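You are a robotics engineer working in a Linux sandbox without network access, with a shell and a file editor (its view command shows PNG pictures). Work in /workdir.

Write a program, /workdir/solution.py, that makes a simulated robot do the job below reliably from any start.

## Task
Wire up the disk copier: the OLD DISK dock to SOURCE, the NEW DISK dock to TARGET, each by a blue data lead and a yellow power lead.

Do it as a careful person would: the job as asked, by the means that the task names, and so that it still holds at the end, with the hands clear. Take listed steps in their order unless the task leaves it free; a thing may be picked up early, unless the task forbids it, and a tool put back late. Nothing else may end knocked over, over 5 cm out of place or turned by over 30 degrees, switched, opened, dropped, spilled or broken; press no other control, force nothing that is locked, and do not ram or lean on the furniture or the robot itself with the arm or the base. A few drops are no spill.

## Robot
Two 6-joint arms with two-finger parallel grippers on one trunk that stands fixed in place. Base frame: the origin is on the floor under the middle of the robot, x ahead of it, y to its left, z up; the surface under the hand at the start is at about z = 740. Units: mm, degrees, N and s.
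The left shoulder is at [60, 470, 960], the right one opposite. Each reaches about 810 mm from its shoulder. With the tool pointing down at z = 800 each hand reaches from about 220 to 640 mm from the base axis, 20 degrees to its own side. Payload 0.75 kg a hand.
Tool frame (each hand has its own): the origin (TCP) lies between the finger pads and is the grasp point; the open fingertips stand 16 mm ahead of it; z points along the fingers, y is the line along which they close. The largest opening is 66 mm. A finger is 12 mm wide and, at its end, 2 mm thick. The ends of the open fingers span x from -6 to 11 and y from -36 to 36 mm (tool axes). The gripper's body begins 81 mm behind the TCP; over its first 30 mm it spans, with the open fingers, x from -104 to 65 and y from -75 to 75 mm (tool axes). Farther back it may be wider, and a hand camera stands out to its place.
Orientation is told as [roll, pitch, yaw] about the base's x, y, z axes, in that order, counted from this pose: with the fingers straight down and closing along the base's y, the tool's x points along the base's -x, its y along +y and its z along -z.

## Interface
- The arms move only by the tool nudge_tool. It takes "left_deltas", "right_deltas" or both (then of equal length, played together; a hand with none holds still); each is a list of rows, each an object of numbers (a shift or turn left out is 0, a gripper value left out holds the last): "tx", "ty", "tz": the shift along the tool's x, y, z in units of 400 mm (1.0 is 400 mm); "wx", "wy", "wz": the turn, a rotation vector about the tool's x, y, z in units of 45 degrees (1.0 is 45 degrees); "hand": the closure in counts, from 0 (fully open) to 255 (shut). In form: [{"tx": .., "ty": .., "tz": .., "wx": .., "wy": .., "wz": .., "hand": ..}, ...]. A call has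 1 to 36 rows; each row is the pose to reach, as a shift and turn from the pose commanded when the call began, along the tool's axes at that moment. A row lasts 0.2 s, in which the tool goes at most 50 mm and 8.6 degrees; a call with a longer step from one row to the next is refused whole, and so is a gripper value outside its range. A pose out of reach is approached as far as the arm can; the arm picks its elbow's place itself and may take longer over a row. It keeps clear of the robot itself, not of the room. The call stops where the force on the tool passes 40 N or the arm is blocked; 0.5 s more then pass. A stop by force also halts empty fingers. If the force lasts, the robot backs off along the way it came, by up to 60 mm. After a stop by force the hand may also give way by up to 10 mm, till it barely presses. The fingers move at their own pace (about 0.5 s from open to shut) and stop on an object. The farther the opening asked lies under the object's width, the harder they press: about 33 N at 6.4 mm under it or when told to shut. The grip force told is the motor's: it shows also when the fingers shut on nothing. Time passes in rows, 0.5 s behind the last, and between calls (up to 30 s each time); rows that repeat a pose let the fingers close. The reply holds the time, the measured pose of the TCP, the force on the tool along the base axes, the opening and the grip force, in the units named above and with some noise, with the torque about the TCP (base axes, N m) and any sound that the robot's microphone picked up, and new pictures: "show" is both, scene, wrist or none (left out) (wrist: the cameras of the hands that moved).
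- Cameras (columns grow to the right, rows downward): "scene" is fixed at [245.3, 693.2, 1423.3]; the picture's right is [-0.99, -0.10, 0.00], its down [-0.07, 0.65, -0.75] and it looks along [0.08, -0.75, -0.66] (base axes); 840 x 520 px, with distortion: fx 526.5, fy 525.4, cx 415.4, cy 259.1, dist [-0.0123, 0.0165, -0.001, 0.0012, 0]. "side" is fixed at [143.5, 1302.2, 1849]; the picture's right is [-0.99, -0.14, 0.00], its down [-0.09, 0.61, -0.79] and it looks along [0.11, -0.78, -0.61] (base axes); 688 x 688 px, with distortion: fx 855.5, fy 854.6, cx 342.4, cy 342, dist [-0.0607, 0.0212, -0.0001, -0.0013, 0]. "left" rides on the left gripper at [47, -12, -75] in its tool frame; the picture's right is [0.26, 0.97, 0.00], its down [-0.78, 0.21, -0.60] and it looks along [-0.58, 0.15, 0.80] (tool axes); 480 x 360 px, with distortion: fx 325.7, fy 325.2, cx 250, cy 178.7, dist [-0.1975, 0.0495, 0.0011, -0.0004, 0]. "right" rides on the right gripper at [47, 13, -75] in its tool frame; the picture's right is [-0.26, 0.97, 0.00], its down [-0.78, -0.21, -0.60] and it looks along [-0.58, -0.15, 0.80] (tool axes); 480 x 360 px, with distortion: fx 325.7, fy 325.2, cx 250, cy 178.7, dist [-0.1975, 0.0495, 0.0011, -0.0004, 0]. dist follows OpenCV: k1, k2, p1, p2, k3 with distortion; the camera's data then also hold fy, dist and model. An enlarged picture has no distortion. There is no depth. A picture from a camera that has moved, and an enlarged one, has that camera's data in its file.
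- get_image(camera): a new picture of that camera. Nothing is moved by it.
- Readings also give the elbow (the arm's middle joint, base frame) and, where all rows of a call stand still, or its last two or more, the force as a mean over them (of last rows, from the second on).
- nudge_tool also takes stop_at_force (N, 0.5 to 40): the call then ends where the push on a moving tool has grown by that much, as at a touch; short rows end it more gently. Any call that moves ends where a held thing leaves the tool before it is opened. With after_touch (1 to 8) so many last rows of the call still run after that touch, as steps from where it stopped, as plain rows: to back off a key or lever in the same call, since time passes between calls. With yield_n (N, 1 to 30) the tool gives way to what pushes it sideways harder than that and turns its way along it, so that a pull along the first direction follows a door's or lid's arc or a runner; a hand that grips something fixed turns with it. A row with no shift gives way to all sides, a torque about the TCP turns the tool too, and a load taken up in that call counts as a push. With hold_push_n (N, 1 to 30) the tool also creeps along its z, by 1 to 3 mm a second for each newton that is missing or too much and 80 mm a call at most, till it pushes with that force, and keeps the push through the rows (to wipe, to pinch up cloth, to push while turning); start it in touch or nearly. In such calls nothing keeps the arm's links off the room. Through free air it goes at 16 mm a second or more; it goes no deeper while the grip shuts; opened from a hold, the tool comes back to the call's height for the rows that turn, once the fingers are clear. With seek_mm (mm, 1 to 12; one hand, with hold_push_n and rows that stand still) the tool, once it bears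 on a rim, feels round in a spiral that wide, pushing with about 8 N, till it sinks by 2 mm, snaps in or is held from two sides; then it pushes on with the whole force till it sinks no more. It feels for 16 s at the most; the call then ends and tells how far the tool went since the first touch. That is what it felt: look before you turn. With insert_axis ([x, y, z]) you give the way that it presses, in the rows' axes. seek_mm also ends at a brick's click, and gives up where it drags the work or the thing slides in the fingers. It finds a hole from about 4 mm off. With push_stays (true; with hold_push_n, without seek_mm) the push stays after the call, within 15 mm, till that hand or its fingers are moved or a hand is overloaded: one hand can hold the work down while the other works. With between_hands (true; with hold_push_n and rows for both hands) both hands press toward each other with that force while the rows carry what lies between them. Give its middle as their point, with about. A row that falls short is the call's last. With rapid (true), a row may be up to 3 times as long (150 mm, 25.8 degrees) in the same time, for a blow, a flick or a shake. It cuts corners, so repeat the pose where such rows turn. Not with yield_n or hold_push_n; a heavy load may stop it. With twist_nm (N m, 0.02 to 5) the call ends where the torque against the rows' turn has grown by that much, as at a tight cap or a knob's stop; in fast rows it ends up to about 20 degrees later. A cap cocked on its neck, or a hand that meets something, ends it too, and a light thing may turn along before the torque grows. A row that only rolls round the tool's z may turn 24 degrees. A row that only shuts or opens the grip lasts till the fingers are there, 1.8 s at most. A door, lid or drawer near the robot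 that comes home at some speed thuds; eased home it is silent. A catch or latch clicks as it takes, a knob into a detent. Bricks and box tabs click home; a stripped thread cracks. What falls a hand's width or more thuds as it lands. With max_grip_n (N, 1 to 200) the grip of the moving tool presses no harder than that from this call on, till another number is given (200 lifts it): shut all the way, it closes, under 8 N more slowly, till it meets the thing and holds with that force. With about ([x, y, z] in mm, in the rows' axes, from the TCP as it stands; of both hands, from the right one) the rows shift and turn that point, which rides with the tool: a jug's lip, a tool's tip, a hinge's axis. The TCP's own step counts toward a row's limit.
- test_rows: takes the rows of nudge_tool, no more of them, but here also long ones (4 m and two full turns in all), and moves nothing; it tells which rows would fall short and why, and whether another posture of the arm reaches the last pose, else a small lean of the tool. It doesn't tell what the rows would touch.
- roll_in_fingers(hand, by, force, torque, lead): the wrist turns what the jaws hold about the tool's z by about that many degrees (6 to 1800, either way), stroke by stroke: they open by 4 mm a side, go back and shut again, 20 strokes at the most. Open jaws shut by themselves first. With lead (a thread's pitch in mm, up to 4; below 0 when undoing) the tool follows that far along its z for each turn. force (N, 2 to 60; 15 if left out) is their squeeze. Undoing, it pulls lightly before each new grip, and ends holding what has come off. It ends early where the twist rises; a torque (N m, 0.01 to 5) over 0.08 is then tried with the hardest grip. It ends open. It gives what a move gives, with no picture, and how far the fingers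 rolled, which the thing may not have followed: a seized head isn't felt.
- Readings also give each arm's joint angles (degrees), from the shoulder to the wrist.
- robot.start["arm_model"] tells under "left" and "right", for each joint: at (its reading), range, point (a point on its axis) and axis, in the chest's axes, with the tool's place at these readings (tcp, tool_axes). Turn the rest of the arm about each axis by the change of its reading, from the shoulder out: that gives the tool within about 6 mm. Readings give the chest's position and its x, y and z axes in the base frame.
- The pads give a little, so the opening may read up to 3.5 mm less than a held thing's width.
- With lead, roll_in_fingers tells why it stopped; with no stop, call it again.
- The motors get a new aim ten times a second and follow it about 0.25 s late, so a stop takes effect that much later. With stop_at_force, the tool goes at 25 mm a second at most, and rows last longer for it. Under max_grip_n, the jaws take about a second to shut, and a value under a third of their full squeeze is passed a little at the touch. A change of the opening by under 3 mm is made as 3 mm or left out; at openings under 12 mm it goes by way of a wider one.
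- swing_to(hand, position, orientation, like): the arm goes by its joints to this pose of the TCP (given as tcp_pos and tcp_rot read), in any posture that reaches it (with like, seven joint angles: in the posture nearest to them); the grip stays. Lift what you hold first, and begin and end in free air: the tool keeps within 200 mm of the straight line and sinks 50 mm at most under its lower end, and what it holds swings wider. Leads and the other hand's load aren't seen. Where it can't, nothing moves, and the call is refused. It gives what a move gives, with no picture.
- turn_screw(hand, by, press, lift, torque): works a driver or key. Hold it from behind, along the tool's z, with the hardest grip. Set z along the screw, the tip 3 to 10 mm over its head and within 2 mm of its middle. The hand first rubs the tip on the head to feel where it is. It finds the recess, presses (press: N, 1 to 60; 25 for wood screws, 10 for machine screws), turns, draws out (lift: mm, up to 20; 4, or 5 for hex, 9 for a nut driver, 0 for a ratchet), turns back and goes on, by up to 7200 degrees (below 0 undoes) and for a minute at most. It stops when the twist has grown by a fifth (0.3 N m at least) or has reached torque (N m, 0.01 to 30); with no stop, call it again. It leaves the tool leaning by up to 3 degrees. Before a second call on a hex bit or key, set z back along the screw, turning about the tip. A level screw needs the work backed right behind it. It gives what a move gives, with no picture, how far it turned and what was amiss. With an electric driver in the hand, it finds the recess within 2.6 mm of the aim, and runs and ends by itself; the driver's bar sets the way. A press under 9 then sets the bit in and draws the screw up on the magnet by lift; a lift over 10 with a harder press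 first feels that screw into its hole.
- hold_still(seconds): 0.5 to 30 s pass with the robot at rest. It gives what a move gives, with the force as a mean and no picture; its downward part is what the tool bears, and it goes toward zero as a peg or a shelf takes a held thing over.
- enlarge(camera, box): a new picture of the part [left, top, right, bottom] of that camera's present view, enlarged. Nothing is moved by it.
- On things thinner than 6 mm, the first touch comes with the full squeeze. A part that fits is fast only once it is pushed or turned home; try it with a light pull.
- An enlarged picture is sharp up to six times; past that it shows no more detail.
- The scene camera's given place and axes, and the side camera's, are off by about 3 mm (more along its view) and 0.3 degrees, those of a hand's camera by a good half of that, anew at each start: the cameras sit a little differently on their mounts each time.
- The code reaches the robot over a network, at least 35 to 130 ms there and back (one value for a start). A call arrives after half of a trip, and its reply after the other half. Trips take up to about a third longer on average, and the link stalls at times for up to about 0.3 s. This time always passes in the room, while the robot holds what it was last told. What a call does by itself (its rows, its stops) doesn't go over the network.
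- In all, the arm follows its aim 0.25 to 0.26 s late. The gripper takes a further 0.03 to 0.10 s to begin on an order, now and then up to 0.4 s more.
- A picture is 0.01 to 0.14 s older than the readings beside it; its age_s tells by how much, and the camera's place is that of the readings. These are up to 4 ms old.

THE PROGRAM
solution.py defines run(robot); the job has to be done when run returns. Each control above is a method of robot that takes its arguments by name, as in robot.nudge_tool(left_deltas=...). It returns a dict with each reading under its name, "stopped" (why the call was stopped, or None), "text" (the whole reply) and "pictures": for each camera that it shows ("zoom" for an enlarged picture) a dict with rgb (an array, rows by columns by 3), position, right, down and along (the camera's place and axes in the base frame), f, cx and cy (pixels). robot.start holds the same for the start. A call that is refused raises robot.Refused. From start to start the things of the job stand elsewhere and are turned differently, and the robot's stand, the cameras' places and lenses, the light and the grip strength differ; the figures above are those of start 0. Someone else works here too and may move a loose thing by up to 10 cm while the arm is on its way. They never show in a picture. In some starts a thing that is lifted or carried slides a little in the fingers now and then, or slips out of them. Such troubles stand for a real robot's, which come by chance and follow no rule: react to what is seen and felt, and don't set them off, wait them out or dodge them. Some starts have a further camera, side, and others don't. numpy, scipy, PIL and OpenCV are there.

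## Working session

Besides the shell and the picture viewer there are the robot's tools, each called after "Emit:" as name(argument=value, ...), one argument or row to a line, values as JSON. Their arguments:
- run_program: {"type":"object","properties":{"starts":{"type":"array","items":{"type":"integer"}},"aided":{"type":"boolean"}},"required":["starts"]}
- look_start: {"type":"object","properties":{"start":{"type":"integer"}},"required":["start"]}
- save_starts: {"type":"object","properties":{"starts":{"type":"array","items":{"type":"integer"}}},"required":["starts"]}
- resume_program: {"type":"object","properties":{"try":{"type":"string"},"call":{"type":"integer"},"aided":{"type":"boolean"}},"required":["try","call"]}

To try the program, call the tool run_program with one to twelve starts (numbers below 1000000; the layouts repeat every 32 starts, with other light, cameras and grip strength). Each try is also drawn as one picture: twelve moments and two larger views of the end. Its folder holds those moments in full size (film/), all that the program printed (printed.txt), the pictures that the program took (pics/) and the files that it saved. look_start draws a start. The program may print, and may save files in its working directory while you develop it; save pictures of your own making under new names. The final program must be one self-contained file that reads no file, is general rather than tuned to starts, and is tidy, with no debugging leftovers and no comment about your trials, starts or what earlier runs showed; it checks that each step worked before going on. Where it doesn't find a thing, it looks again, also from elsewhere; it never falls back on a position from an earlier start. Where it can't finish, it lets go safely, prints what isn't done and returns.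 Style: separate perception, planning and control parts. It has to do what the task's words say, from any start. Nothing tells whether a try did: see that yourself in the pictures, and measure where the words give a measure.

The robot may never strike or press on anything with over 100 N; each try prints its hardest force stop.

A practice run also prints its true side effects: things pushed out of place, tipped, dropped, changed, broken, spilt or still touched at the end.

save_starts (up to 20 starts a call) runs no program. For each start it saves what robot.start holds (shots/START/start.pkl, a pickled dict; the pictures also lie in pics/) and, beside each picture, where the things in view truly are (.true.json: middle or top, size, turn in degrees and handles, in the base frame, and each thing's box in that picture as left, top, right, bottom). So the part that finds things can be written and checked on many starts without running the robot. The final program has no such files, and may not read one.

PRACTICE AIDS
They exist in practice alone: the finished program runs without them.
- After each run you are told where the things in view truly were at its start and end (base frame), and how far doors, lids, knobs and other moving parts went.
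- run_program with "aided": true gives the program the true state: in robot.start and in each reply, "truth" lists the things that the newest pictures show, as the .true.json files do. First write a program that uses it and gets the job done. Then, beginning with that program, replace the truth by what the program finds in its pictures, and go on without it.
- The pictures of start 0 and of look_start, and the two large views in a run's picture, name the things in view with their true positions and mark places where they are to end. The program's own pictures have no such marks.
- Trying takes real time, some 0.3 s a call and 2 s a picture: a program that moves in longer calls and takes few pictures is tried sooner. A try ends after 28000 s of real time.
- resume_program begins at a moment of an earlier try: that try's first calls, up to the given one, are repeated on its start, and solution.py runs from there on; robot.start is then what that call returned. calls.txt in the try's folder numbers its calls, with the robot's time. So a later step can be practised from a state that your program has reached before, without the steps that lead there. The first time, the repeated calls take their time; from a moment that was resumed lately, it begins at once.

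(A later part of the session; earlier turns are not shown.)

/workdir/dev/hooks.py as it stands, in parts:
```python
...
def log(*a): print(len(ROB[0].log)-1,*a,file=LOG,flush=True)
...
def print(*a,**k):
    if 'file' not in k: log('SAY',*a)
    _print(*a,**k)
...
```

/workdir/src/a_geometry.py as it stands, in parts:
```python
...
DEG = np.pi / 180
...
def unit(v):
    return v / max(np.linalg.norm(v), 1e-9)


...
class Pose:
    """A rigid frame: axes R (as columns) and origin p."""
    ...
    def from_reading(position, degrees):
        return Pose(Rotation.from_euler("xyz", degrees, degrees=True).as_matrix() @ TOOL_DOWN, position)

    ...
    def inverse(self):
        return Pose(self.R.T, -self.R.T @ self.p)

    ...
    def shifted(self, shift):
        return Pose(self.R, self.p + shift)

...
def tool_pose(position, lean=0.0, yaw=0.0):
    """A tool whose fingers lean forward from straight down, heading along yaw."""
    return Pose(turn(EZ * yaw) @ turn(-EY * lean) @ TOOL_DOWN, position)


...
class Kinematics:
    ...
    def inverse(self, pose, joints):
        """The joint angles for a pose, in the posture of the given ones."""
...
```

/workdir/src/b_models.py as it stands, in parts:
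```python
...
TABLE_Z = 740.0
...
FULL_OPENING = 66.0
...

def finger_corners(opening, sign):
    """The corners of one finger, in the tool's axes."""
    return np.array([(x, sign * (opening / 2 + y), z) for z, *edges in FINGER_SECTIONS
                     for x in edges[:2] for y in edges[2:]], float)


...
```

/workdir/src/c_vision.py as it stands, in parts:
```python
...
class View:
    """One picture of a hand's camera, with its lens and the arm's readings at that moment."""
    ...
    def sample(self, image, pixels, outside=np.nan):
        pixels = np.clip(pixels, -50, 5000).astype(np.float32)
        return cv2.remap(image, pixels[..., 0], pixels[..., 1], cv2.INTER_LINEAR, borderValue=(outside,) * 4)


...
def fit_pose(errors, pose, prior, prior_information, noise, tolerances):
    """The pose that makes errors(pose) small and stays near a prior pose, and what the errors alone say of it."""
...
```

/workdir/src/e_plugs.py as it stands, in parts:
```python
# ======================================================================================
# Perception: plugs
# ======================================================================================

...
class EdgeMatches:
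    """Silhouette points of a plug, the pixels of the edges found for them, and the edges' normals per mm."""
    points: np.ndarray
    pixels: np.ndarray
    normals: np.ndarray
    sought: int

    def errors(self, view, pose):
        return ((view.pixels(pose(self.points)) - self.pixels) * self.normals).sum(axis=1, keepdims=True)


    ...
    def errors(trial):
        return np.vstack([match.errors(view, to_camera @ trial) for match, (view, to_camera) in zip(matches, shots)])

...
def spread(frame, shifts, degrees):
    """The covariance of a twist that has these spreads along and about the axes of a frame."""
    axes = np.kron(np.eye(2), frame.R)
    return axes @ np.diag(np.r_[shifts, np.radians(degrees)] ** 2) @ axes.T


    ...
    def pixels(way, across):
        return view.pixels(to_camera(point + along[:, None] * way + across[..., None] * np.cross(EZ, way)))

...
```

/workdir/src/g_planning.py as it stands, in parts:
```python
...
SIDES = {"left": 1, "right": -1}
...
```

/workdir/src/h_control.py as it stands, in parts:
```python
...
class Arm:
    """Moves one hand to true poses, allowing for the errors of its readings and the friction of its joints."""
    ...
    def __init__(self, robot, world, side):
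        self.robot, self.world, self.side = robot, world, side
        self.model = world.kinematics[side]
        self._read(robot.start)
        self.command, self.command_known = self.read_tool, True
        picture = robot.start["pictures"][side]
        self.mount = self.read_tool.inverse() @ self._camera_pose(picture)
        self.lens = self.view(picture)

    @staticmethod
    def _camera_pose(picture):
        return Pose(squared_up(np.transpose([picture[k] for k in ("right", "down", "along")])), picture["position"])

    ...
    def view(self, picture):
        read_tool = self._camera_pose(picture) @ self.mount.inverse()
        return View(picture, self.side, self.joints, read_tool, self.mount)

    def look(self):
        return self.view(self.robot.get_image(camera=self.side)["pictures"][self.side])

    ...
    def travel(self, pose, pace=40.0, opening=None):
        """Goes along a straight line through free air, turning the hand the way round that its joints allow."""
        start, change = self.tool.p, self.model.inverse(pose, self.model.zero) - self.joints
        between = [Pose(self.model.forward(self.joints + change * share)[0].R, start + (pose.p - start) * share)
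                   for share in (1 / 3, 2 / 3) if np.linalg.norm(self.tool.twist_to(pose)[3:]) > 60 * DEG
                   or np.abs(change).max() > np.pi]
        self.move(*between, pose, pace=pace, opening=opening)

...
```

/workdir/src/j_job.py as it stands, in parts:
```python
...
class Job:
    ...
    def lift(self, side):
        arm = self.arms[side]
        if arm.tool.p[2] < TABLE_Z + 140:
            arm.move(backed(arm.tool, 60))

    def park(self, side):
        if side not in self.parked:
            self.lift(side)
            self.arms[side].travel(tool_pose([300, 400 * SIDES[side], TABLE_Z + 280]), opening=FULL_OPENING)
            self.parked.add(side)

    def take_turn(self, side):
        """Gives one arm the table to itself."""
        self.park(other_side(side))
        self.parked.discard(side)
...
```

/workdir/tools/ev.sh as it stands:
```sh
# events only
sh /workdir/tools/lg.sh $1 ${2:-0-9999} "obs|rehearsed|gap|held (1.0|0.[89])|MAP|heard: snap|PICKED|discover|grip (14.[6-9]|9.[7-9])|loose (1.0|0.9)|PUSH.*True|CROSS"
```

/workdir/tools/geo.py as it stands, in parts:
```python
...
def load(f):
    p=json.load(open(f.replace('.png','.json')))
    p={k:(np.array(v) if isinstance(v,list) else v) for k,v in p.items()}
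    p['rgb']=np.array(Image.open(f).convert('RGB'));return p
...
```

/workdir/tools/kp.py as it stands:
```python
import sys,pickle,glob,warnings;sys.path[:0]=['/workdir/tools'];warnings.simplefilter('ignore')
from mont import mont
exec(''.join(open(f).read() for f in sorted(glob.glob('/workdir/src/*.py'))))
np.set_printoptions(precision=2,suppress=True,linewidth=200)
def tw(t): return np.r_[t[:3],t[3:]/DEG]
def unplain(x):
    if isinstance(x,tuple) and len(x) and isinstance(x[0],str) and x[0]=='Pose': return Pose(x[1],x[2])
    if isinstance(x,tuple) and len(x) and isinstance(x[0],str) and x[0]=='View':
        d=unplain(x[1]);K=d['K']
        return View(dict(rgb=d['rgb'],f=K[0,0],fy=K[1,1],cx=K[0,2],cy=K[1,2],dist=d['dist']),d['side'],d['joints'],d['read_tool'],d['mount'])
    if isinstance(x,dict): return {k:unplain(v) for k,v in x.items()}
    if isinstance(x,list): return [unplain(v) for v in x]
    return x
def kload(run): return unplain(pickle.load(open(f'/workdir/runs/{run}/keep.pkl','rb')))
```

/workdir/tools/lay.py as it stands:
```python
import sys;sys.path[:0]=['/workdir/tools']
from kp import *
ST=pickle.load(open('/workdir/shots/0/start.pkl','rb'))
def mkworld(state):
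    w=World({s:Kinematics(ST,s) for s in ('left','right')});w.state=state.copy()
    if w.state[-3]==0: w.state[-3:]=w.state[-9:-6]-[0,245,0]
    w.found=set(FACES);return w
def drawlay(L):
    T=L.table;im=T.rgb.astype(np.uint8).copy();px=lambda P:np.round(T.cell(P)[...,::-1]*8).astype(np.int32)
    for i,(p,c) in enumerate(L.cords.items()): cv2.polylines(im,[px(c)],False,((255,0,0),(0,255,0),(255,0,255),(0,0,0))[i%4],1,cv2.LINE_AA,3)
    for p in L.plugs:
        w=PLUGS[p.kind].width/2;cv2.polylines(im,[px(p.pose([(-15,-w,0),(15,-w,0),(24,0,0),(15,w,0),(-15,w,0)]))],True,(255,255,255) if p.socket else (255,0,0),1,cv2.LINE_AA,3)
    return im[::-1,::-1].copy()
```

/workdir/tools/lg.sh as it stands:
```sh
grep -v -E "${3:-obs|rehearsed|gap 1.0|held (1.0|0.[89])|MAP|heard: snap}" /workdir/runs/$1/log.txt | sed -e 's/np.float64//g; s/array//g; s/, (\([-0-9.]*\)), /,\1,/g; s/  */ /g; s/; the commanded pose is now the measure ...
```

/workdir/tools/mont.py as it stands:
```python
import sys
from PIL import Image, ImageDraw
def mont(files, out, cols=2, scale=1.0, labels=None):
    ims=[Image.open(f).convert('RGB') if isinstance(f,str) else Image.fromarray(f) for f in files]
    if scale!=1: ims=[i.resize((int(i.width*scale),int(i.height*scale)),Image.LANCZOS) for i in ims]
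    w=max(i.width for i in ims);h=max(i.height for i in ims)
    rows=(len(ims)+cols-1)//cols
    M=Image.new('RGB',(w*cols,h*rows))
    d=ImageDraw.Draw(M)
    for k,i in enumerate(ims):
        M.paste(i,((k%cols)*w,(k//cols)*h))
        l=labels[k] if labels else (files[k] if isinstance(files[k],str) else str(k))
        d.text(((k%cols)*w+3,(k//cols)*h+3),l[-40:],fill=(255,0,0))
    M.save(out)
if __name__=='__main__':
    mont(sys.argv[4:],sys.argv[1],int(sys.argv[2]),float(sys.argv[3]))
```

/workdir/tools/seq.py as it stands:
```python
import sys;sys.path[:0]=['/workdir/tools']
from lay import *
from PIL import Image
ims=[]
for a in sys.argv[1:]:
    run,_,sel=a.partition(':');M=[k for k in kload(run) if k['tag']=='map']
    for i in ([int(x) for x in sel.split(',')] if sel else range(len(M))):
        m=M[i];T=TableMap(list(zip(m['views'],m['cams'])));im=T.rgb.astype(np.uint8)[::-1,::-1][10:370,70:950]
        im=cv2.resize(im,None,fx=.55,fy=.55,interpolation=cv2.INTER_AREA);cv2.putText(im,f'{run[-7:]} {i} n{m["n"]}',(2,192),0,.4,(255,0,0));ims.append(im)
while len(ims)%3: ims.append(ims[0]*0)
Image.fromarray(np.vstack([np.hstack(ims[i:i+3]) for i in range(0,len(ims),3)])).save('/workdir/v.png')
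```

```bash
cd /workdir; sh tools/lg.sh 020_start24 "1-128" "MAP|held|gap|PUSH|STEP|CROSS|snap" | tail -22 | cut -c1-170; echo;  sh tools/lg.sh 020_start12 "1-352" "MAP|held|gap|PUSH|STEP|CROSS|snap" | awk '$1<20 || $1>230' | cut -c1-170; python3 - <<'E'
import pickle,numpy as np
for run,ns in (('020_start24',range(124,130)),('020_start12',[*range(313,318),*range(549,556)])):
    C=pickle.load(open(f'runs/{run}/calls.pkl','rb'))
    for n in ns:
        name,k,o=C[n];print(run[-2:],n,name,len(k.get('right_deltas',[])),o.get('right_tcp_pos'),o.get('right_ft_force'),o.get('right_joint angles'))
E
```

```text
27 obs {'old dock': 124} [-1.79 7.48 -0.36 1.87 0.75 1.43]
39 loose 1.0 [ 1.38 -0.54 -1.08] [ 1.01 -1.3 -2.7 ]
40 rehearsed [ 2.18 0.08 -0.12] trim [-2.18 -0.08 0.12 0.09 0.18 0.05] q [ 65. 31. 111. -47. 23. 83.]
42 grip 14.9 33.1 [-1.3 2.8 1.1]
43 PICKED (1.55, 'data', ([317., 76., 744.]), 1, 'left', 'SOURCE', None, ([ 2.6, 0. , 13.5]),26.0,34.0)
48 obs {'copier': 66} [ 1.72 8.24 -0.16 1.44 -0.42 1.97]
51 rehearsed [ 0.05 -0. 0.51] trim [-0.78 -2.49 0.82 -0.57 -0.01 -0.29] q [ 56. 40. 84. -31. 43. 76.]
52 obs {'copier': 63} [-0.06 8.89 -0.24 1.44 -0.24 2.22]
64 obs {'copier': 193} [-0.27 9.28 -0.66 1.52 -0.21 2.35]
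77 loose 1.0 [ 0.9 -2.18 -0.89] [ 0.71 -0.54 -1.73]
79 rehearsed [ 0.01 -0.08 0.38] trim [-1.59 1.73 -0.96 0.3 -0.03 -0.06] q [ 57. 27. 123. -67. 26. 115.]
81 grip 14.9 32.7 [-3.5 3. 4.7]
82 PICKED (0.21, 'data', ([364., 185., 744.]), 1, 'left', 'OLD DISK', None, ([ 2.6, 0. , 13.9]),31.0,34.0)
87 obs {'old dock': 62} [ 0.35 7.04 1.18 1.06 -0.6 1.7 ]
90 rehearsed [-0.84 -0.2 -0.23] trim [-0.19 2.54 -0.51 0.59 -0. 0.22] q [ 32. 16. 132. -76. 14. 102.]
91 obs {'old dock': 62} [-0.34 7.33 0.7 1.21 -0.32 1.77]
103 obs {'old dock': 121} [ 1.24 6.51 1.21 1. -0.56 1.78]
125 loose 1.0 [ 2.8 0.67 -0.31] [-0.45 -0.66 1.36]
126 rehearsed [1.46 0.61 1.32] trim [-1.46 -0.61 -1.32 -0.22 0.12 0.07] q [ 56. 23. 132. -110. 14. 131.]
128 ! ['stopped in row 1 (right hand): the force on the tool passed its limit at 52 N (the readings are from after the stop)']
128 grip 21.8 0.1 [1.3 0.7 1.3]
128 SAY Trying again: the fingers didn't shut on the plug

3 discover right new dock [ 509.82 -244.39 740. ]
5 discover right copier [510.12 -2.16 740. ]
7 obs {'copier': 310} [ 0.03 -4.46 3.55 1.37 1.93 -4.27]
9 obs {'copier': 153} [-7.32 3.98 4.3 0.97 1.69 -3.46]
11 obs {'new dock': 218} [-5.18 2.3 2.74 1.56 1.34 -4.59]
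13 obs {'new dock': 117} [-6.28 2.81 3.44 1.23 1.25 -4.36]
17 discover left old dock [508.12 219.55 740. ]
19 discover left copier [514.42 -14.19 740. ]
235 loose 1.0 [ 3.84 -3.7 -0.14] [-0.58 -0.63 0.2 ]
237 rehearsed [ 0.32 -0.27 -0.72] trim [-2.06 -2.08 -0.75 -0.5 0.12 -0.09] q [ 62. 34. 107. -45. 35. 97.]
239 grip 9.8 33.6 [-6.7 -8.1 11.4]
240 PICKED (1.5, 'power', ([ 358., -124., 745.]), -1, 'right', 'TARGET', None, ([ 2.4, 0. , 13.1]),26.0,29.0)
245 obs {'copier': 33, 'new dock': 15} [-0.77 -7.92 2.9 1.67 1.44 -5.04]
250 rehearsed [ 0.04 -0.28 -0.43] trim [ 0.64 0.71 2.03 0.24 -0.46 -0.06] q [ 51. 42. 81. -33. 42. 67.]
251 obs {'copier': 45, 'new dock': 18} [-1.73 -8.08 2.79 1.77 1.45 -5.06]
263 obs {'copier': 114, 'new dock': 54} [-2.01 -7.85 2.92 1.79 1.66 -4.8 ]
276 loose 1.0 [-0.08 -0.76 -0.9 ] [-0.76 -0.55 0.45]
277 rehearsed [-0.03 1.03 -0.04] trim [ 0.03 -1.03 0.04 -0.4 0.14 -0.17] q [ 58. 29. 120. -51. 42. 129.]
279 grip 9.8 32.9 [-11.9 -6.3 18. ]
280 PICKED (0.06, 'power', ([ 350., -242., 745.]), -1, 'right', 'NEW DISK', None, ([ 2.4, 0. , 13.4]),31.0,29.0)
285 obs {'new dock': 40} [ -0.35 -10.23 3.85 1.9 0.67 -5.3 ]
288 rehearsed [ 0.47 0.47 -0.36] trim [ 0.5 -1.73 0.57 -0.03 -0.21 0.09] q [ 39. 27. 111. -54. 24. 80.]
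289 obs {'new dock': 38} [-0.94 -9.95 2.98 1.91 0.65 -5.34]
301 obs {'new dock': 124} [-2.18 -9.39 2.42 2. 1.04 -5.18]
314 loose 1.0 [ 0.12 -0.52 -1.32] [-1.1 -1.57 1.84]
315 rehearsed [ 0.8 0.3 -0.99] trim [-0.8 -0.3 0.99 -0.02 0.03 -0.1 ] q [ 60. 42. 91. -34. 27. 55.]
316 SAY Trying again: something is in the fingers' way
332 loose 1.0 [ 1.21 -1.34 -1.7 ] [-0.9 -1.61 1.78]
333 rehearsed [1.72 1.37 0.02] trim [-1.72 -1.37 -0.02 -0.14 0.04 0.04] q [ 62. 40. 96. -51. 23. 73.]
334 SAY Trying again: something is in the fingers' way
350 loose 1.0 [ 1.79 -1.72 -1.14] [-0.89 -1.67 1.64]
351 rehearsed [-0.36 1.62 0.45] trim [ 0.36 -1.62 -0.45 -0.24 0.13 0.01] q [ 47. 34. 109. -63. 11. 74.]
352 SAY Trying again: something is in the fingers' way
24 124 nudge_tool 3 [298.5, -177.0, 795.1] [-1.1, -2.0, 1.8] [58.2, 16.5, 0.0, 135.4, -89.3, 14.0, 113.6]
24 125 enlarge 0 None None None
24 126 nudge_tool 8 [316.5, -170.0, 769.9] [-1.5, -1.5, 2.4] [55.9, 23.1, 0.0, 132.4, -110.4, 13.6, 131.4]
24 127 nudge_tool 8 [318.5, -165.3, 758.4] [-14.7, -14.0, 23.4] [55.9, 25.8, 0.0, 131.1, -115.8, 13.9, 137.0]
24 128 nudge_tool 2 [322.2, -168.5, 758.5] [1.3, 0.7, 1.3] [55.3, 25.8, 0.0, 131.1, -114.7, 14.1, 135.9]
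24 129 nudge_tool 2 [322.0, -167.9, 758.9] [1.8, 2.1, -1.6] [55.3, 25.7, 0.0, 131.1, -116.2, 14.1, 137.2]
12 313 nudge_tool 3 [367.2, -25.8, 794.9] [-2.3, -3.0, 1.2] [61.0, 37.5, 0.0, 91.6, -30.2, 31.6, 53.7]
12 314 enlarge 0 None None None
12 315 nudge_tool 8 [377.4, -21.0, 766.4] [-2.1, -2.4, 1.6] [60.0, 41.8, 0.0, 90.5, -33.9, 26.8, 55.1]
12 316 nudge_tool 8 [381.6, -15.9, 758.6] [-7.3, -8.5, 10.3] [60.0, 43.8, 0.0, 88.4, -34.3, 27.1, 55.4]
12 317 nudge_tool 2 [381.3, -15.8, 758.7] [-0.8, -0.5, 0.3] [60.0, 43.8, 0.0, 88.4, -34.2, 27.2, 55.4]
12 549 nudge_tool 2 [489.4, -83.1, 802.9] [-27.4, -3.3, 6.6] [48.8, 44.9, 0.0, 75.2, -29.0, 45.1, 62.0]
12 550 nudge_tool 2 [489.4, -83.1, 802.9] [-30.9, -6.1, 4.9] [48.8, 44.9, 0.0, 75.2, -29.0, 45.1, 62.1]
12 551 nudge_tool 2 [489.5, -83.1, 802.9] [-34.3, -10.4, 3.0] [48.8, 44.9, 0.0, 75.1, -29.0, 45.1, 61.9]
12 552 nudge_tool 2 [489.1, -82.5, 802.8] [-0.4, 0.6, 2.6] [48.9, 45.0, 0.0, 74.9, -29.0, 45.3, 61.9]
12 553 nudge_tool 2 [489.0, -82.5, 802.8] [-1.0, 0.4, 0.8] [48.9, 45.0, 0.0, 75.0, -29.1, 45.3, 61.9]
12 554 nudge_tool 2 [489.0, -82.6, 802.9] [0.3, 0.9, -1.2] [48.9, 45.0, 0.0, 75.0, -29.0, 45.4, 61.9]
12 555 nudge_tool 4 [469.1, -84.1, 843.5] [3.7, 3.9, -1.2] [50.6, 38.6, 0.0, 78.3, -28.2, 49.0, 61.9]
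```

```bash
cd /workdir; cat > tools/fing.py <<'E'
import sys;sys.path[:0]=['/workdir/tools']
from near import *
ims=[]
for run,side in (('020_start12','right'),('020_start24','right'),('020_start2','right'),('020_start12','left')):
    m=[k for k in kload(run) if k['tag']=='map' and k['views'][0].side==side][0];v=m['views'][1];im=cv2.resize(v.rgb,None,fx=3,fy=3,interpolation=cv2.INTER_CUBIC)
    print(v.mount.p,v.K[0,0])
    for s in (-1,1):
        P=(v.pixels(v.mount.inverse()(finger_corners(66,s)))+.5)*3-.5
        cv2.polylines(im,[np.int32(cv2.convexHull(P.astype(np.float32))*8)],True,(255,0,0),1,cv2.LINE_AA,3)
    ims.append(im[300:,:])
Image.fromarray(cv2.resize(np.vstack([np.hstack(ims[:2]),np.hstack(ims[2:])]),None,fx=.55,fy=.55,interpolation=cv2.INTER_AREA)).save('/workdir/v.png')
E
python3 tools/fing.py
```

```text
[ 47.97  12.95 -75.08] 325.7
[ 47.45  13.34 -75.11] 325.7
[ 48.22  12.47 -74.79] 325.7
[ 46.81 -12.35 -76.26] 325.7
```

View /workdir/v.png

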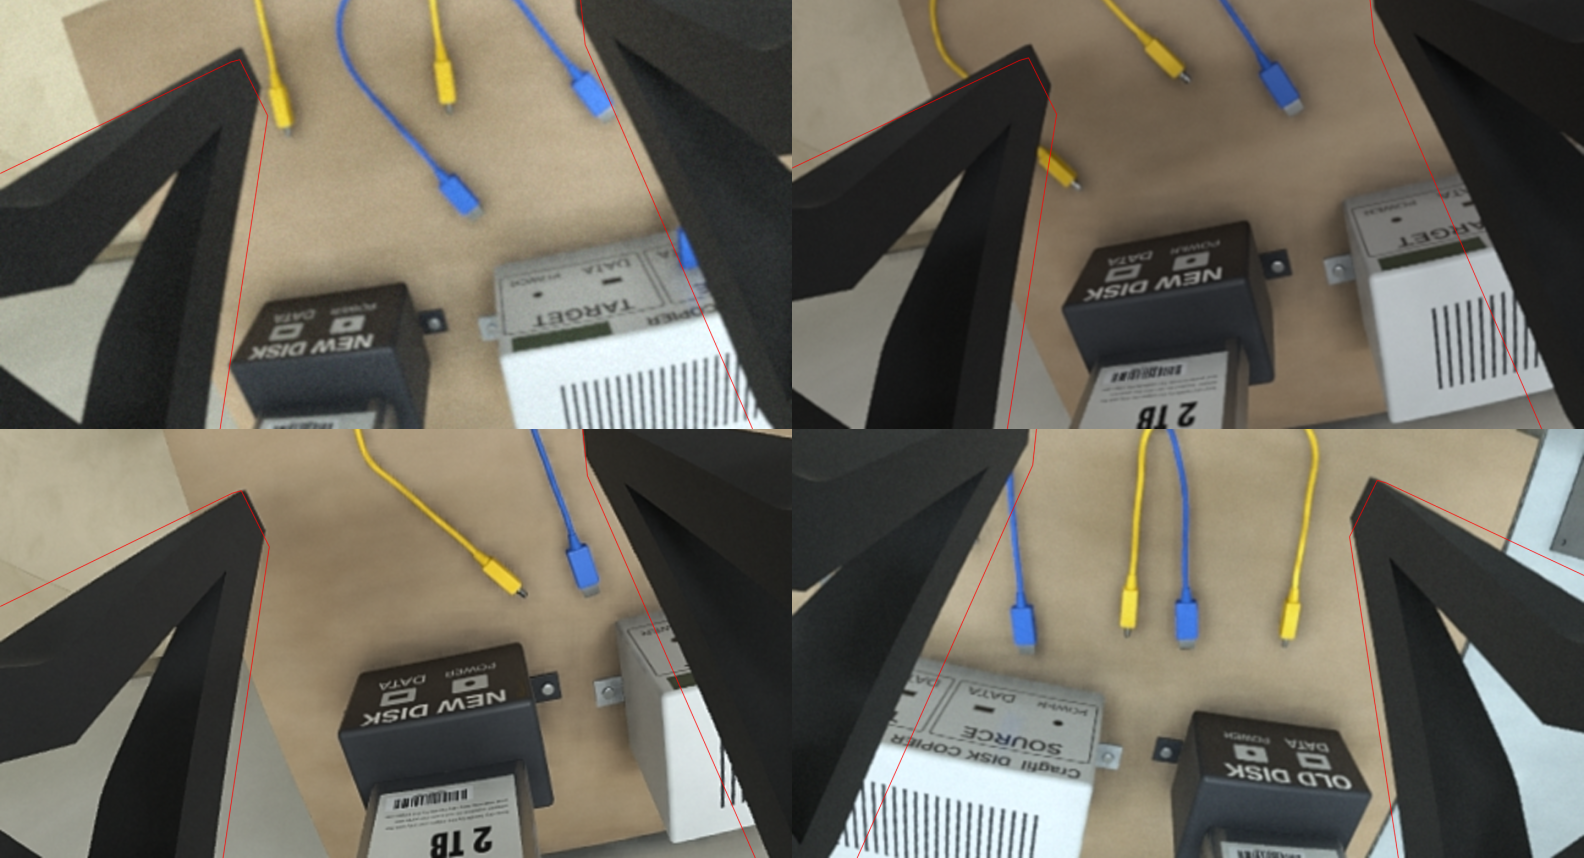

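```bash
cd /workdir
python3 - <<'E'
p='src/b_models.py';s=open(p).read()
s=s.replace('''

def finger_corners(opening, sign):''','''
# The outlines of both open fingertips as the left hand's camera sees them, each with its finger on the same side.
FINGER_OUTLINES = [[(-12, 45, -5), (-6, 35, 16), (-6, 33, 16), (5, 33, 16), (14, 34, -15)],
                   [(14, -34, -15), (5, -33, 16), (-6, -33, 16)]]


def finger_corners(opening, sign):''')
open(p,'w').write(s)
p='src/e_plugs.py';s=open(p).read()
s=s.replace("# Perception: plugs\n","# Perception: plugs and fingertips\n")
s=s.replace('"""Silhouette points of a plug, the pixels','"""Silhouette points of a thing, the pixels')
s+='''def match_fingers(view, pose, reach):
    """Finds where the dark fingers end, within reach pixels of the outline that the tool's pose gives."""
    mirror, steps, found, sought = -np.sign(view.mount.p[1]), np.arange(-reach - 3, reach + 3.1, 0.5), [], 0
    grey = cv2.GaussianBlur(view.grey, (0, 0), 0.7)
    for outline in FINGER_OUTLINES:
        for first, last in itertools.pairwise(np.multiply(outline, [1, mirror, 1])):
            points = np.linspace(first, last, int(np.linalg.norm(last - first)))[1:-1]
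            pixels = view.pixels(pose(points))
            normal = mirror * unit(np.diff(view.pixels(pose([first, last])), axis=0)[0])[::-1] * [-1, 1]
            for point, pixel, shades in zip(points, pixels, view.sample(grey, pixels[:, None] + steps[:, None] * normal)):
                sought += 1
                rises = np.where(shades[:-12] < 80, shades[12:] - shades[:-12], 0)
                k = np.argmax(np.log(shades[12:] + 20) - np.log(shades[:-12] + 20))
                if rises[k] > 35:
                    share = np.clip((shades[k + 12] - shades[k:k + 13]) / rises[k], 0, 1)
                    found.append((point, pixel + normal * (steps[k] + share.sum() / 2 - 0.25), normal))
    return EdgeMatches(*map(np.array, zip(*found)), sought) if len(found) >= 30 else None


def locate_camera(view):
    """The camera's true pose in the tool's axes, from where the open fingertips show; None if they don't stand out."""
    pose = prior = view.mount.inverse()
    information = np.linalg.inv(spread(Pose(), [2, 2, 3], [0.05] * 3))
    for reach in (14, 8, 3):
        matches = match_fingers(view, pose, reach)
        if matches is None:
            return None
        pose, _, _ = fit_pose(lambda trial: matches.errors(view, trial), pose, prior, information, 1.5,
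                              np.geomspace(reach, 1, 5))
    return pose.inverse() if (np.abs(matches.errors(view, pose)) < 1).sum() > 0.7 * matches.sought else None


'''
open(p,'w').write(s)
E
cat > tools/fingfit.py <<'E'
import sys;sys.path[:0]=['/workdir/tools']
from near import *
def startviews():
    for i in range(32):
        st=pickle.load(open(f'/workdir/shots/{i}/start.pkl','rb'))
        for side in SIDES:
            pic=st['pictures'][side];rt=Pose.from_reading(st[side+'_tcp_pos'],st[side+'_tcp_rot'])
            yield i,View(pic,side,None,rt,rt.inverse()@Arm._camera_pose(pic))
def draw(v,mount):
    im=cv2.resize(v.rgb,None,fx=3,fy=3,interpolation=cv2.INTER_CUBIC);mirror=-np.sign(v.mount.p[1])
    for o in FINGER_OUTLINES:
        P=(v.pixels(mount.inverse()(np.multiply(o,[1,mirror,1])))+.5)*3-.5;cv2.polylines(im,[np.int32(P*8)],False,(255,0,0),1,cv2.LINE_AA,3)
    m=match_fingers(v,mount.inverse(),8)
    for p in (m.pixels if m else []): cv2.circle(im,np.int32((p+.5)*3-.5),2,(0,255,0),-1)
    return im[200:900]
if __name__=='__main__':
    V=[v for i,v in startviews() if i in (2,12)]
    ims=[draw(v,v.mount) for v in V]
    Image.fromarray(cv2.resize(np.vstack([np.hstack(ims[:2]),np.hstack(ims[2:])]),None,fx=.52,fy=.52,interpolation=cv2.INTER_AREA)).save('/workdir/v.png')
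E
python3 tools/fingfit.py
```

```text
Traceback (most recent call last):
  File "/workdir/tools/fingfit.py", line 18, in <module>
    ims=[draw(v,v.mount) for v in V]
         ~~~~^^^^^^^^^^^
  File "/workdir/tools/fingfit.py", line 13, in draw
    m=match_fingers(v,mount.inverse(),8)
  File "<string>", line 863, in match_fingers
  File "<string>", line 385, in sample
cv2.error: OpenCV(4.12.0) /io/opencv/modules/imgproc/src/imgwarp.cpp:1703: error: (-215:Assertion failed) !_map1.empty() in function 'remap'
```

View /workdir/v.png

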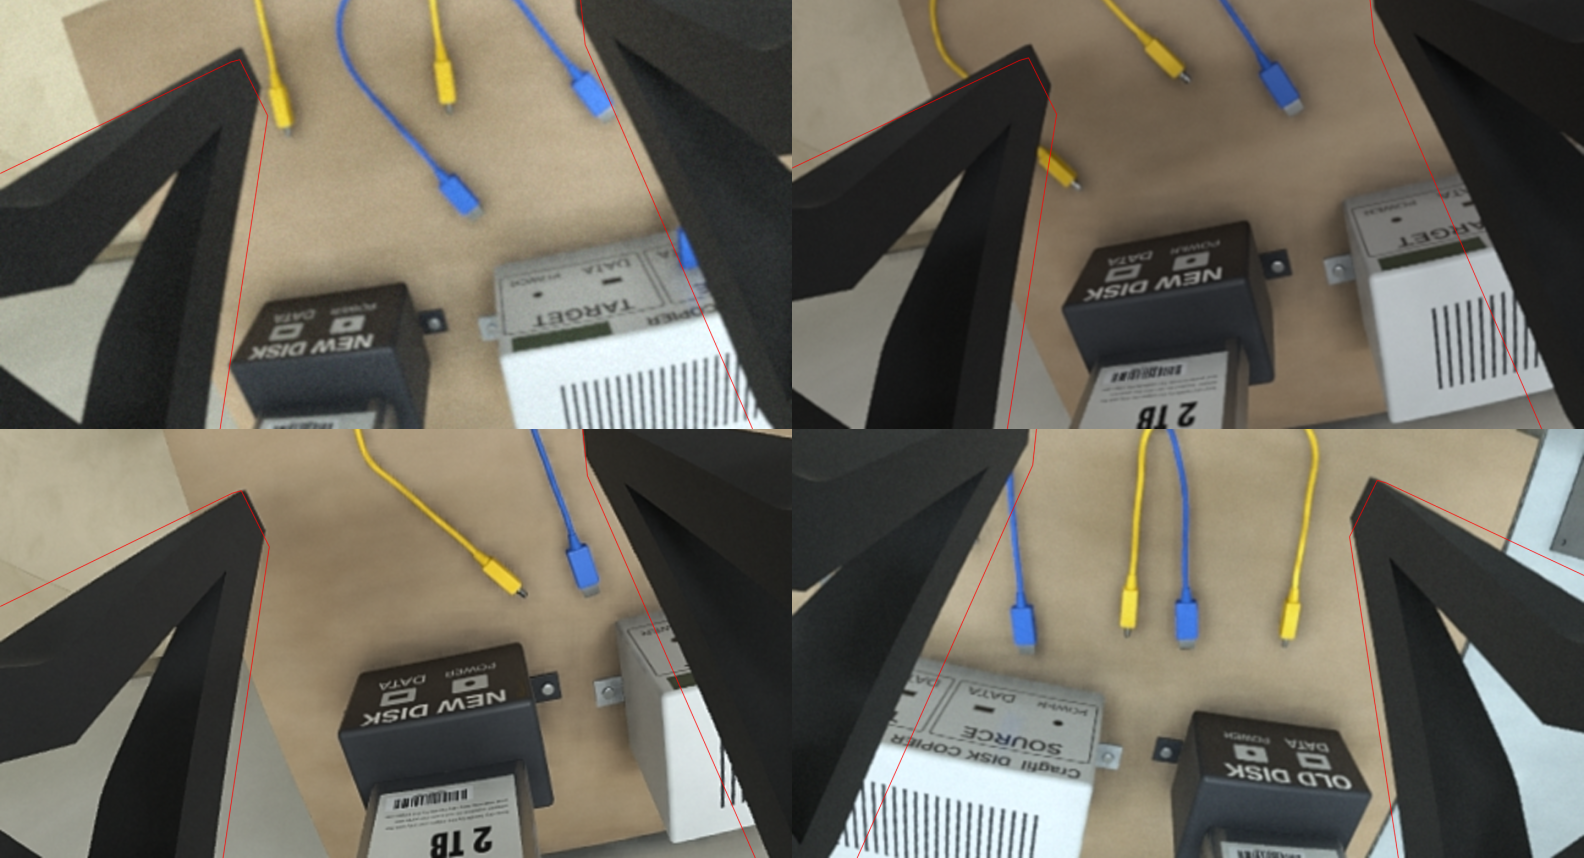

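```bash
cd /workdir; python3 - <<'E'
p='src/b_models.py';s=open(p).read()
a=s.index("# The outlines of both open");b=s.index("\n\ndef finger_corners")
s=s[:a]+'''# The edges that outline the open fingertips for the left hand's camera, each with its finger on the same side.
FINGER_EDGES = [((-12, 45, -5), (-6, 35, 16)), ((-6, 33, 16), (5, 33, 16)), ((5, 33, 16), (14, 34, -15)),
                ((14, -34, -15), (5, -33, 16)), ((5, -33, 16), (-6, -33, 16))]
'''+s[b:]
open(p,'w').write(s)
p='src/e_plugs.py';s=open(p).read()
a=s.index("    for outline in FINGER_OUTLINES:");b=s.index("    return EdgeMatches(*map(np.array, zip(*found)), sought)")
body=s[a:b].split('\n')[2:]
s=s[:a]+"    for first, last in np.multiply(FINGER_EDGES, [1, mirror, 1]):\n"+'\n'.join(l[4:] for l in body)+s[b:]
open(p,'w').write(s)
E
sed -i 's/FINGER_OUTLINES/FINGER_EDGES/' tools/fingfit.py; python3 tools/fingfit.py
```

```text
(no output)
```

View /workdir/v.png

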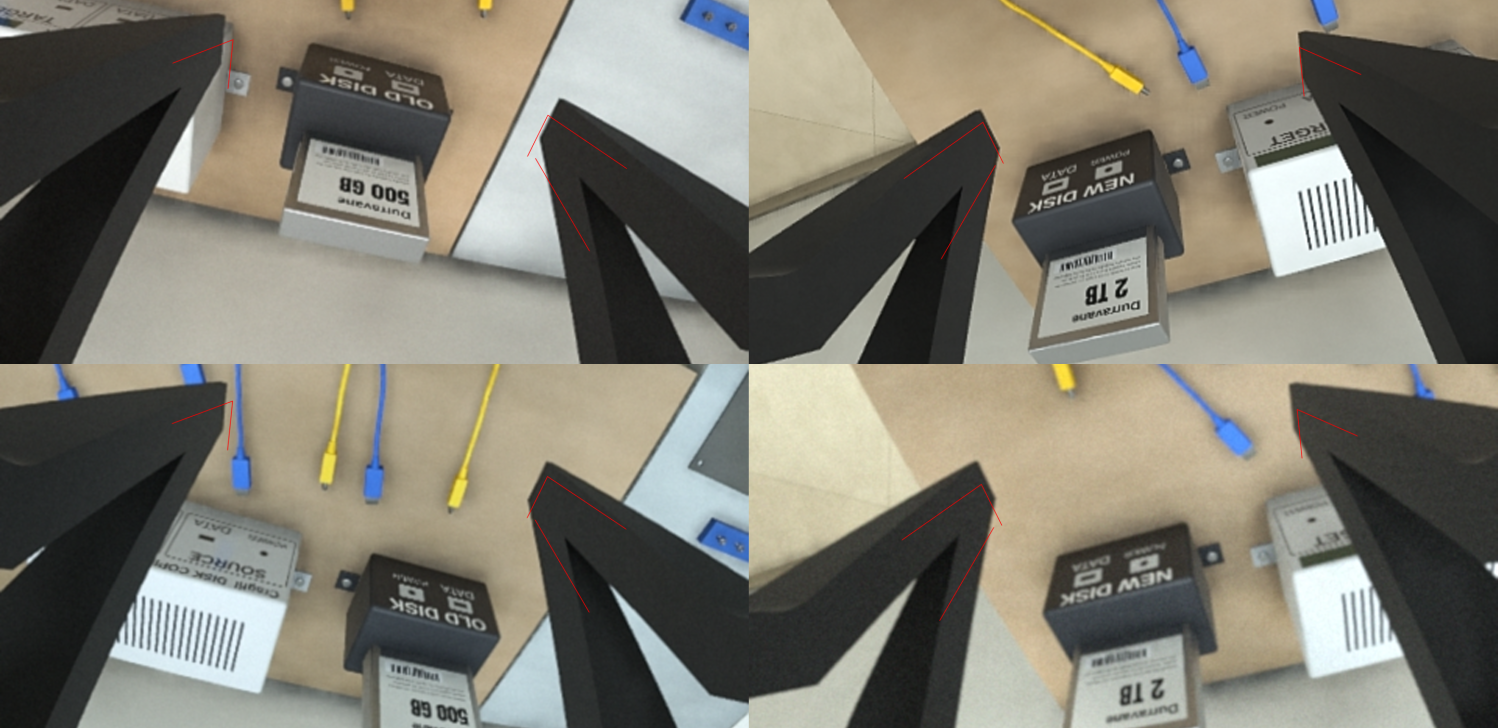

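```bash
cd /workdir; cat > tools/fingfit2.py <<'E'
from fingfit import *
import kp
from scipy.optimize import least_squares
E=np.array([((-13,34,-15),(-4,33,16)),((-4,33,16),(8,33,16)),((8,35,16),(16,45,-5)),
  ((16,-45,-5),(8,-35,16)),((8,-33,16),(-4,-33,16)),((-4,-33,16),(-13,-34,-15))],float)
E=E[::-1,::-1].copy()
V=list(startviews());T=np.zeros((len(V),3))
def setE(E): kp.FINGER_EDGES=[tuple(map(tuple,e)) for e in E]
def ms(v,t,reach):
    mount=v.mount.shifted(t);out=[]
    for j,e in enumerate(E):
        kp.FINGER_EDGES=[e]*8;m=kp.match_fingers(v,mount.inverse(),reach)
        if m is None: continue
        n=len(m.points)//8;mi=np.array([1,-np.sign(v.mount.p[1]),1]);s=np.linalg.norm(m.points[:n]*mi-e[0],axis=1)/np.linalg.norm(e[1]-e[0])
        out.append((j,s,m.pixels[:n],m.normals[:n]))
    return out
# each vertex moves only across the line of sight and the edge
cam=np.array([47,-12.5,-75]);
for reach in (14,8,4,3):
    M=[ms(v,t,reach) for (i,v),t in zip(V,T)]
    D=np.array([[unit(np.cross(p-cam,e[1]-e[0])) for p in e] for e in E])
    def res(x):
        Ee=E+D*x[:12].reshape(6,2,1);t=x[12:].reshape(-1,3);r=[]
        for (i,v),m,tt in zip(V,M,t):
            mi=np.array([1,-np.sign(v.mount.p[1]),1]);tc=v.mount.shifted(tt).inverse()
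            for j,s,px,nn in m: r.append(((v.pixels(tc((Ee[j,0]+s[:,None]*(Ee[j,1]-Ee[j,0]))*mi))-px)*nn).sum(1))
        return np.r_[np.concatenate(r),t.ravel()*0.1,100*(t*np.array([[1,-np.sign(v.mount.p[1]),1] for i,v in V])).mean(0)]
    o=least_squares(res,np.r_[np.zeros(12),T.ravel()],loss='cauchy',f_scale=max(reach/4,.7),max_nfev=12)
    E=E+D*o.x[:12].reshape(6,2,1);T=o.x[12:].reshape(-1,3);print(reach,len(o.fun),np.median(abs(o.fun)),T.std(0),flush=True)
print(E.round(2).tolist());setE(E)
for (i,v),t in zip(V,T):
    if i in (0,1,2,3,10,12,24,31):
        m=locate_camera(v);print(i,v.side,v.mount.p,t,m and m.p-v.mount.p)
print(sum(locate_camera(v) is None for i,v in V),'none');print(np.std([v.mount.p*[1,np.sign(v.mount.p[1]),1] for i,v in V],0),np.std([(v.mount.p+t)*[1,np.sign(v.mount.p[1]),1] for (i,v),t in zip(V,T)],0))
E
cd tools; time python3 fingfit2.py
```

```text
14 7862 0.27686447770129036 [1.57 1.08 1.51]
8 7981 0.15796262778479617 [1.45 1.07 1.73]
4 7955 0.1465085604518619 [1.45 1.07 1.74]
3 7946 0.1398996323778605 [1.45 1.07 1.74]
[[[-12.37, -36.07, -15.11], [-3.72, -33.92, 15.95]], [[-4.01, -33.14, 15.96], [8.0, -32.92, 16.02]], [[8.73, -35.05, 16.3], [13.19, -44.81, -6.16]], [[13.16, 44.86, -6.15], [8.53, 35.02, 16.21]], [[8.01, 32.84, 16.09], [-4.02, 33.15, 15.91]], [[-3.18, 34.3, 15.81], [-11.91, 35.74, -15.26]]]
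0 left [ 47.32 -12.24 -76.07] [ 2.56 -0.52 -1.19] [ 2.54 -0.52 -1.16]
0 right [ 46.53  11.54 -75.09] [-0.61 -0.38  2.79] [-0.6  -0.38  2.76]
1 left [ 47.23 -12.46 -75.58] [ 0.88  0.47 -1.07] [ 0.88  0.47 -1.07]
1 right [ 47.97  11.79 -75.11] [-0.89 -0.74  1.96] [-0.9  -0.73  1.94]
2 left [ 47.1  -12.57 -76.03] [-2.11  1.14  3.6 ] [-2.1   1.14  3.57]
2 right [ 48.22  12.47 -74.79] [ 1.41 -0.25 -1.19] [ 1.41 -0.26 -1.17]
3 left [ 47.21 -12.57 -75.76] [0.78 1.43 0.3 ] [0.77 1.43 0.3 ]
3 right [ 45.82  12.87 -74.93] [ 0.81 -1.55  0.65] [ 0.81 -1.55  0.64]
10 left [ 47.24 -12.54 -75.6 ] [-0.83 -1.28  0.69] [-0.83 -1.27  0.69]
10 right [ 46.1   12.58 -74.87] [2.13 0.82 2.54] [2.13 0.82 2.53]
12 left [ 46.81 -12.35 -76.26] [ 0.72  1.48 -0.41] [ 0.72  1.47 -0.42]
12 right [ 47.97  12.95 -75.08] [-0.    0.32 -3.58] [-0.01  0.31 -3.56]
24 left [ 47.17 -12.42 -76.05] [ 1.11 -0.99  0.73] [ 1.1  -0.99  0.72]
24 right [ 47.45  13.34 -75.11] [-1.29 -1.06 -1.67] [-1.3  -1.06 -1.65]
31 left [ 46.82 -12.53 -76.08] [ 0.07 -0.09  1.07] [ 0.08 -0.08  1.02]
31 right [ 46.91  13.23 -75.21] [-2.06 -0.95  0.69] [-2.06 -0.93  0.68]
0 none
[0.51 0.46 0.45] [1.36 0.97 1.73]
real	1m29.236s
user	1m36.247s
sys	0m0.299s
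```

```bash
cd /workdir; python3 - <<'E'
p='src/b_models.py';s=open(p).read()
a=s.index("FINGER_EDGES = ");b=s.index("\n\ndef finger_corners")
s=s[:a]+'''FINGER_EDGES = [((-12.4, -36.1, -15.1), (-3.7, -33.9, 16.0)), ((-4.0, -33.1, 16.0), (8.0, -32.9, 16.0)),
                ((8.7, -35.1, 16.3), (13.2, -44.8, -6.2)), ((13.2, 44.9, -6.2), (8.5, 35.0, 16.2)),
                ((8.0, 32.8, 16.1), (-4.0, 33.2, 15.9)), ((-3.2, 34.3, 15.8), (-11.9, 35.7, -15.3))]
'''+s[b:]
open(p,'w').write(s)
p='src/h_control.py';s=open(p).read()
s=s.replace('''        self.mount = self.read_tool.inverse() @ self._camera_pose(picture)
        self.lens = self.view(picture)
''','''        self.mount = self.given_mount = self.read_tool.inverse() @ self._camera_pose(picture)
        self.lens = self.view(picture)
        self.calibrate(self.lens)
''')
s=s.replace('''        read_tool = self._camera_pose(picture) @ self.mount.inverse()
        return View(picture, self.side, self.joints, read_tool, self.mount)
''','''        read_tool = self._camera_pose(picture) @ self.given_mount.inverse()
        return View(picture, self.side, self.joints, read_tool, self.mount)

    @property
    def calibrated(self):
        return self.mount is not self.given_mount

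    def calibrate(self, view):
        """Finds where the camera truly sits on the hand, if the open fingertips stand out in this picture."""
        self.mount = self.lens.mount = locate_camera(view) or self.mount
''')
open(p,'w').write(s)
p='src/j_job.py';s=open(p).read()
s=s.replace('''        self.lift(side)
        names = []
''','''        self.lift(side)
        for x, y in ((330, 200), (300, 100), (300, 300)):
            if not arm.calibrated:
                arm.travel(tool_pose([x, sign * y, TABLE_Z + 200], -15 * DEG), opening=FULL_OPENING)
                arm.calibrate(arm.look())
        names = []
''')
open(p,'w').write(s)
E
sh tools/lg.sh 020_start12 "535-562" "MAP|held|STEP|CROSS|snap|obs" | cut -c1-220; sh tools/lg.sh 020_start12 "240-268" "MAP|held|STEP|CROSS|obs" | cut -c1-220; echo; sh tools/ev.sh 020_start10 | grep -B3 -A1 SAY; echo;  sh tools/ev.sh 020_start31 | grep -v STEP
```

```text
537 gap 1.0 data -1.53
540 gap 0.97 power 0.06
543 gap 0.75 power 1.46
544 rehearsed [-0.21 0.72 -1.22] trim [ 0.21 -0.72 1.22 -0.08 -0.35 0.15] q [ 50. 42. 77. -29. 45. 63.]
546 grip 9.8 32.9 [-7.2 -4.8 3. ]
552 ! ['stopped in row 2 (right hand): the force on the tool passed its limit at 40 N (the readings are from after the stop)']
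552 PUSH right TARGET power True [[8.8, -1.1, -0.0], (14,9.1,21), (18,9.3,24), (22,9.4,27), (26,9.4,31), (30,9.5,34), (33,9.1,0)] end [ 9.12 -0.96 -0.06] [-0.4 0.6 2.6]
558 gap 1.0 power 0.63
561 gap 1.0 data 0.09
240 PICKED (1.5, 'power', ([ 358., -124., 745.]), -1, 'right', 'TARGET', None, ([ 2.4, 0. , 13.1]),26.0,29.0)
250 rehearsed [ 0.04 -0.28 -0.43] trim [ 0.64 0.71 2.03 0.24 -0.46 -0.06] q [ 51. 42. 81. -33. 42. 67.]
258 ! ['heard: snap']
258 PUSH right TARGET power True [[1.2, 0.3, 0.2], (4,1.9,9), (9,2.9,12), (14,4.1,14), (18,4.9,19), (22,8.5,20)] end [ 8.48 -0.4 0.6 ] [-20. -1.4 -1.4]
264 gap 0.99 power 0.54

329 loose 0.81 None None
332 SEARCH 0.84 [-7.57 -1.57 6.96] [-10.36 11.79 0.28]
337 grip 0.0 25.9 [-1.8 -0.9 2. ]
337 SAY Trying again: the fingers didn't shut on the plug
350 STEP (2.75, 'power', ([ 433., -238., 746.]), 0, 'right', 'TARGET', None, ([ 2.4, 0. , 13.1]),26.0,18.0)
--
361 grip 10.7 32.2 [-1.7 -1.8 1.9]
364 SQUARED 9.7
397 STEP (0.06, 'power', ([ 406., -323., 746.]), 0, 'right', 'NEW DISK', None, ([ 2.4, 0. , 13.4]),31.0,29.0)
466 SAY All four leads are plugged in.

131 grip 10.0 32.8 [-3.8 -3.5 5.4]
172 SAY Trying again: something is in the fingers' way
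247 PUSH right TARGET data False [[1.1, 1.3, 1.2], (4,1.2,13)] end [1.2 1.44 0.91] [-13. -9.7 2.4]
286 held 0.68 [ 4.35 0.91 13.36] [ 0.5 28.6 0.7]
293 held 0.64 [ 4.37 0.9 13.5 ] [ 0.5 28.2 0.4]
385 held 0.78 [-1.62 -1.06 12.2 ] [ 0.2 36. 0.1]
387 PUSH left SOURCE power False [[-2.1, -1.7, 1.7], (4,-0.5,15)] end [-0.5 -1.23 1.33] [-15.3 8.5 7. ]
392 held 0.78 [-2.02 -1.01 12.55] [ 0.2 36.3 0.1]
394 PUSH left SOURCE power False [[-2.0, -1.0, 0.0], (4,-1.3,14)] end [-1.33 -1.02 -0.3 ] [-14.1 7.3 6.3]
401 PUSH left SOURCE power False [[-4.2, -1.8, 1.1], (4,-3.9,16)] end [-3.9 -1.34 0.43] [-15.5 6. 7.4]
408 PUSH left SOURCE power False [[-3.7, -0.3, -0.7], (4,-2.2,8)] end [-2.17 -0.18 -0.97] [-7.5 3.9 1.2]
413 held 0.79 [-3.44 -0.47 12.96] [ 0.2 27.6 -0.5]
415 PUSH left SOURCE power False [[-2.2, 1.9, -3.3], (4,-2.0,10)] end [-2.01 2.08 -3.47] [-9.5 4.1 2.7]
422 PUSH left SOURCE power False [[-0.6, 0.2, 0.9], (4,-0.0,8)] end [-0.04 0.42 0.83] [-7.7 3.3 1.7]
429 PUSH left SOURCE power False [[-1.2, -0.0, 1.4], (4,0.1,9)] end [0.13 0.41 1.21] [-9.1 3.5 2.9]
434 held 0.78 [-3.78 -0.5 13.92] [ 0.5 28.1 0.5]
436 PUSH left SOURCE power False [[-0.1, -0.7, 2.2], (4,0.8,8)] end [ 0.76 -0.05 2.32] [-7.7 2.4 1.9]
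443 PUSH left SOURCE power False [[-3.2, -0.1, -0.6], (4,-3.0,15)] end [-3.01 -0.14 -0.8 ] [-14.7 7.3 5.6]
448 held 0.74 [-5.14 0.21 17.21] [ 0.5 27.2 0.1]
539 SAY All four leads are plugged in.
```

```bash
cd /workdir; sh tools/lg.sh 020_start31 "345-462" "MAP|CROSS|snap|obs|PUSH.*False" | cut -c1-200 | head -40; python3 tools/near.py 020_start31:377,385,392,413,448 020_start12:543,558 020_start24:381; cp v.png v1.png; python3 tools/seq.py 020_start31:5,7,8,9 020_start10:7,8,9 020_start24:11,12; python3 -c "
from PIL import Image
a=Image.open('v1.png');b=Image.open('v.png');c=Image.new('RGB',(max(a.width,b.width),a.height+b.height));c.paste(a,(0,0));c.paste(b,(0,a.height));c.save('v.png')"
```

```text
346 STEP (3.01, 'power', ([424., 320., 746.]), 0, 'left', 'OLD DISK', (([420., 319., 746.]), 0), ([ 0.1, 0. , 13.5]),20.0,29.0)
349 loose 0.98 [-1.05 -1.15 0.21] [ 0.21 -0.49 -4.79]
351 rehearsed [-1.15 -0. 0.8 ] trim [ 0.42 4.32 -0.85 1. 0.08 0.17] q [ 29. 21. 127. -38. 12. 66.]
353 grip 9.8 33.2 [-7.2 2.5 9.8]
354 PICKED (3.01, 'power', ([423., 319., 746.]), 0, 'left', 'OLD DISK', (([420., 319., 746.]), 0), ([ 0.1, 0. , 13.5]),20.0,29.0)
368 STEP (3.1, 'power', ([478., 230., 746.]), 0, 'left', 'SOURCE', None, ([-4.9, 0. , 17.8]),31.0,18.0)
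371 loose 1.0 [-3.3 -1.82 0.56] [-0.38 -0.7 -3.74]
373 rehearsed [0.22 0.09 0.05] trim [ 1.38 3.5 -0.33 0.84 -0.19 0.34] q [ 41. 31. 114. -66. 19. 104.]
375 grip 9.8 33.1 [-4.5 2.6 4.1]
376 PICKED (3.1, 'power', ([475., 229., 746.]), 0, 'left', 'SOURCE', None, ([-4.9, 0. , 17.8]),31.0,18.0)
377 held 0.86 [-3.91 -0.09 16.93] [ 0.1 32.1 0.4]
379 held 0.85 [-3.22 -0.52 15.18] [ 0.1 34.4 0.3]
382 held 0.8 [-3.1 -0.51 15.08] [ 0.2 34.1 0.3]
383 rehearsed [-1.53 -0.35 -0.59] trim [ 1.53 0.35 0.59 0.15 -0.31 -0.05] q [ 55. 42. 84. -43. 38. 87.]
385 held 0.78 [-1.62 -1.06 12.2 ] [ 0.2 36. 0.1]
392 held 0.78 [-2.02 -1.01 12.55] [ 0.2 36.3 0.1]
399 held 0.8 [-0.74 -1.51 9.13] [ 0.1 36.4 -0.5]
406 held 0.82 [-2.04 -0.92 11.09] [ 0.1 33.1 -0.8]
413 held 0.79 [-3.44 -0.47 12.96] [ 0.2 27.6 -0.5]
420 held 0.82 [-3.61 -0.38 13.31] [ 0.2 27.1 -0.5]
427 held 0.8 [-3.74 -0.49 13.46] [ 0.3 27.4 0.1]
434 held 0.78 [-3.78 -0.5 13.92] [ 0.5 28.1 0.5]
441 held 0.8 [-2.45 -0.85 12.14] [ 0.4 31.9 0. ]
448 held 0.74 [-5.14 0.21 17.21] [ 0.5 27.2 0.1]
455 PUSH left SOURCE power True [[1.8, 1.0, -2.1], (4,3.1,8), (9,4.4,9), (14,5.6,15), (18,6.6,18), (22,7.3,21), (26,10.9,21)] end [10.93 2.62 -1.15] [-20.9 1.6 -2.7]
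461 gap 0.97 power 0.93
```

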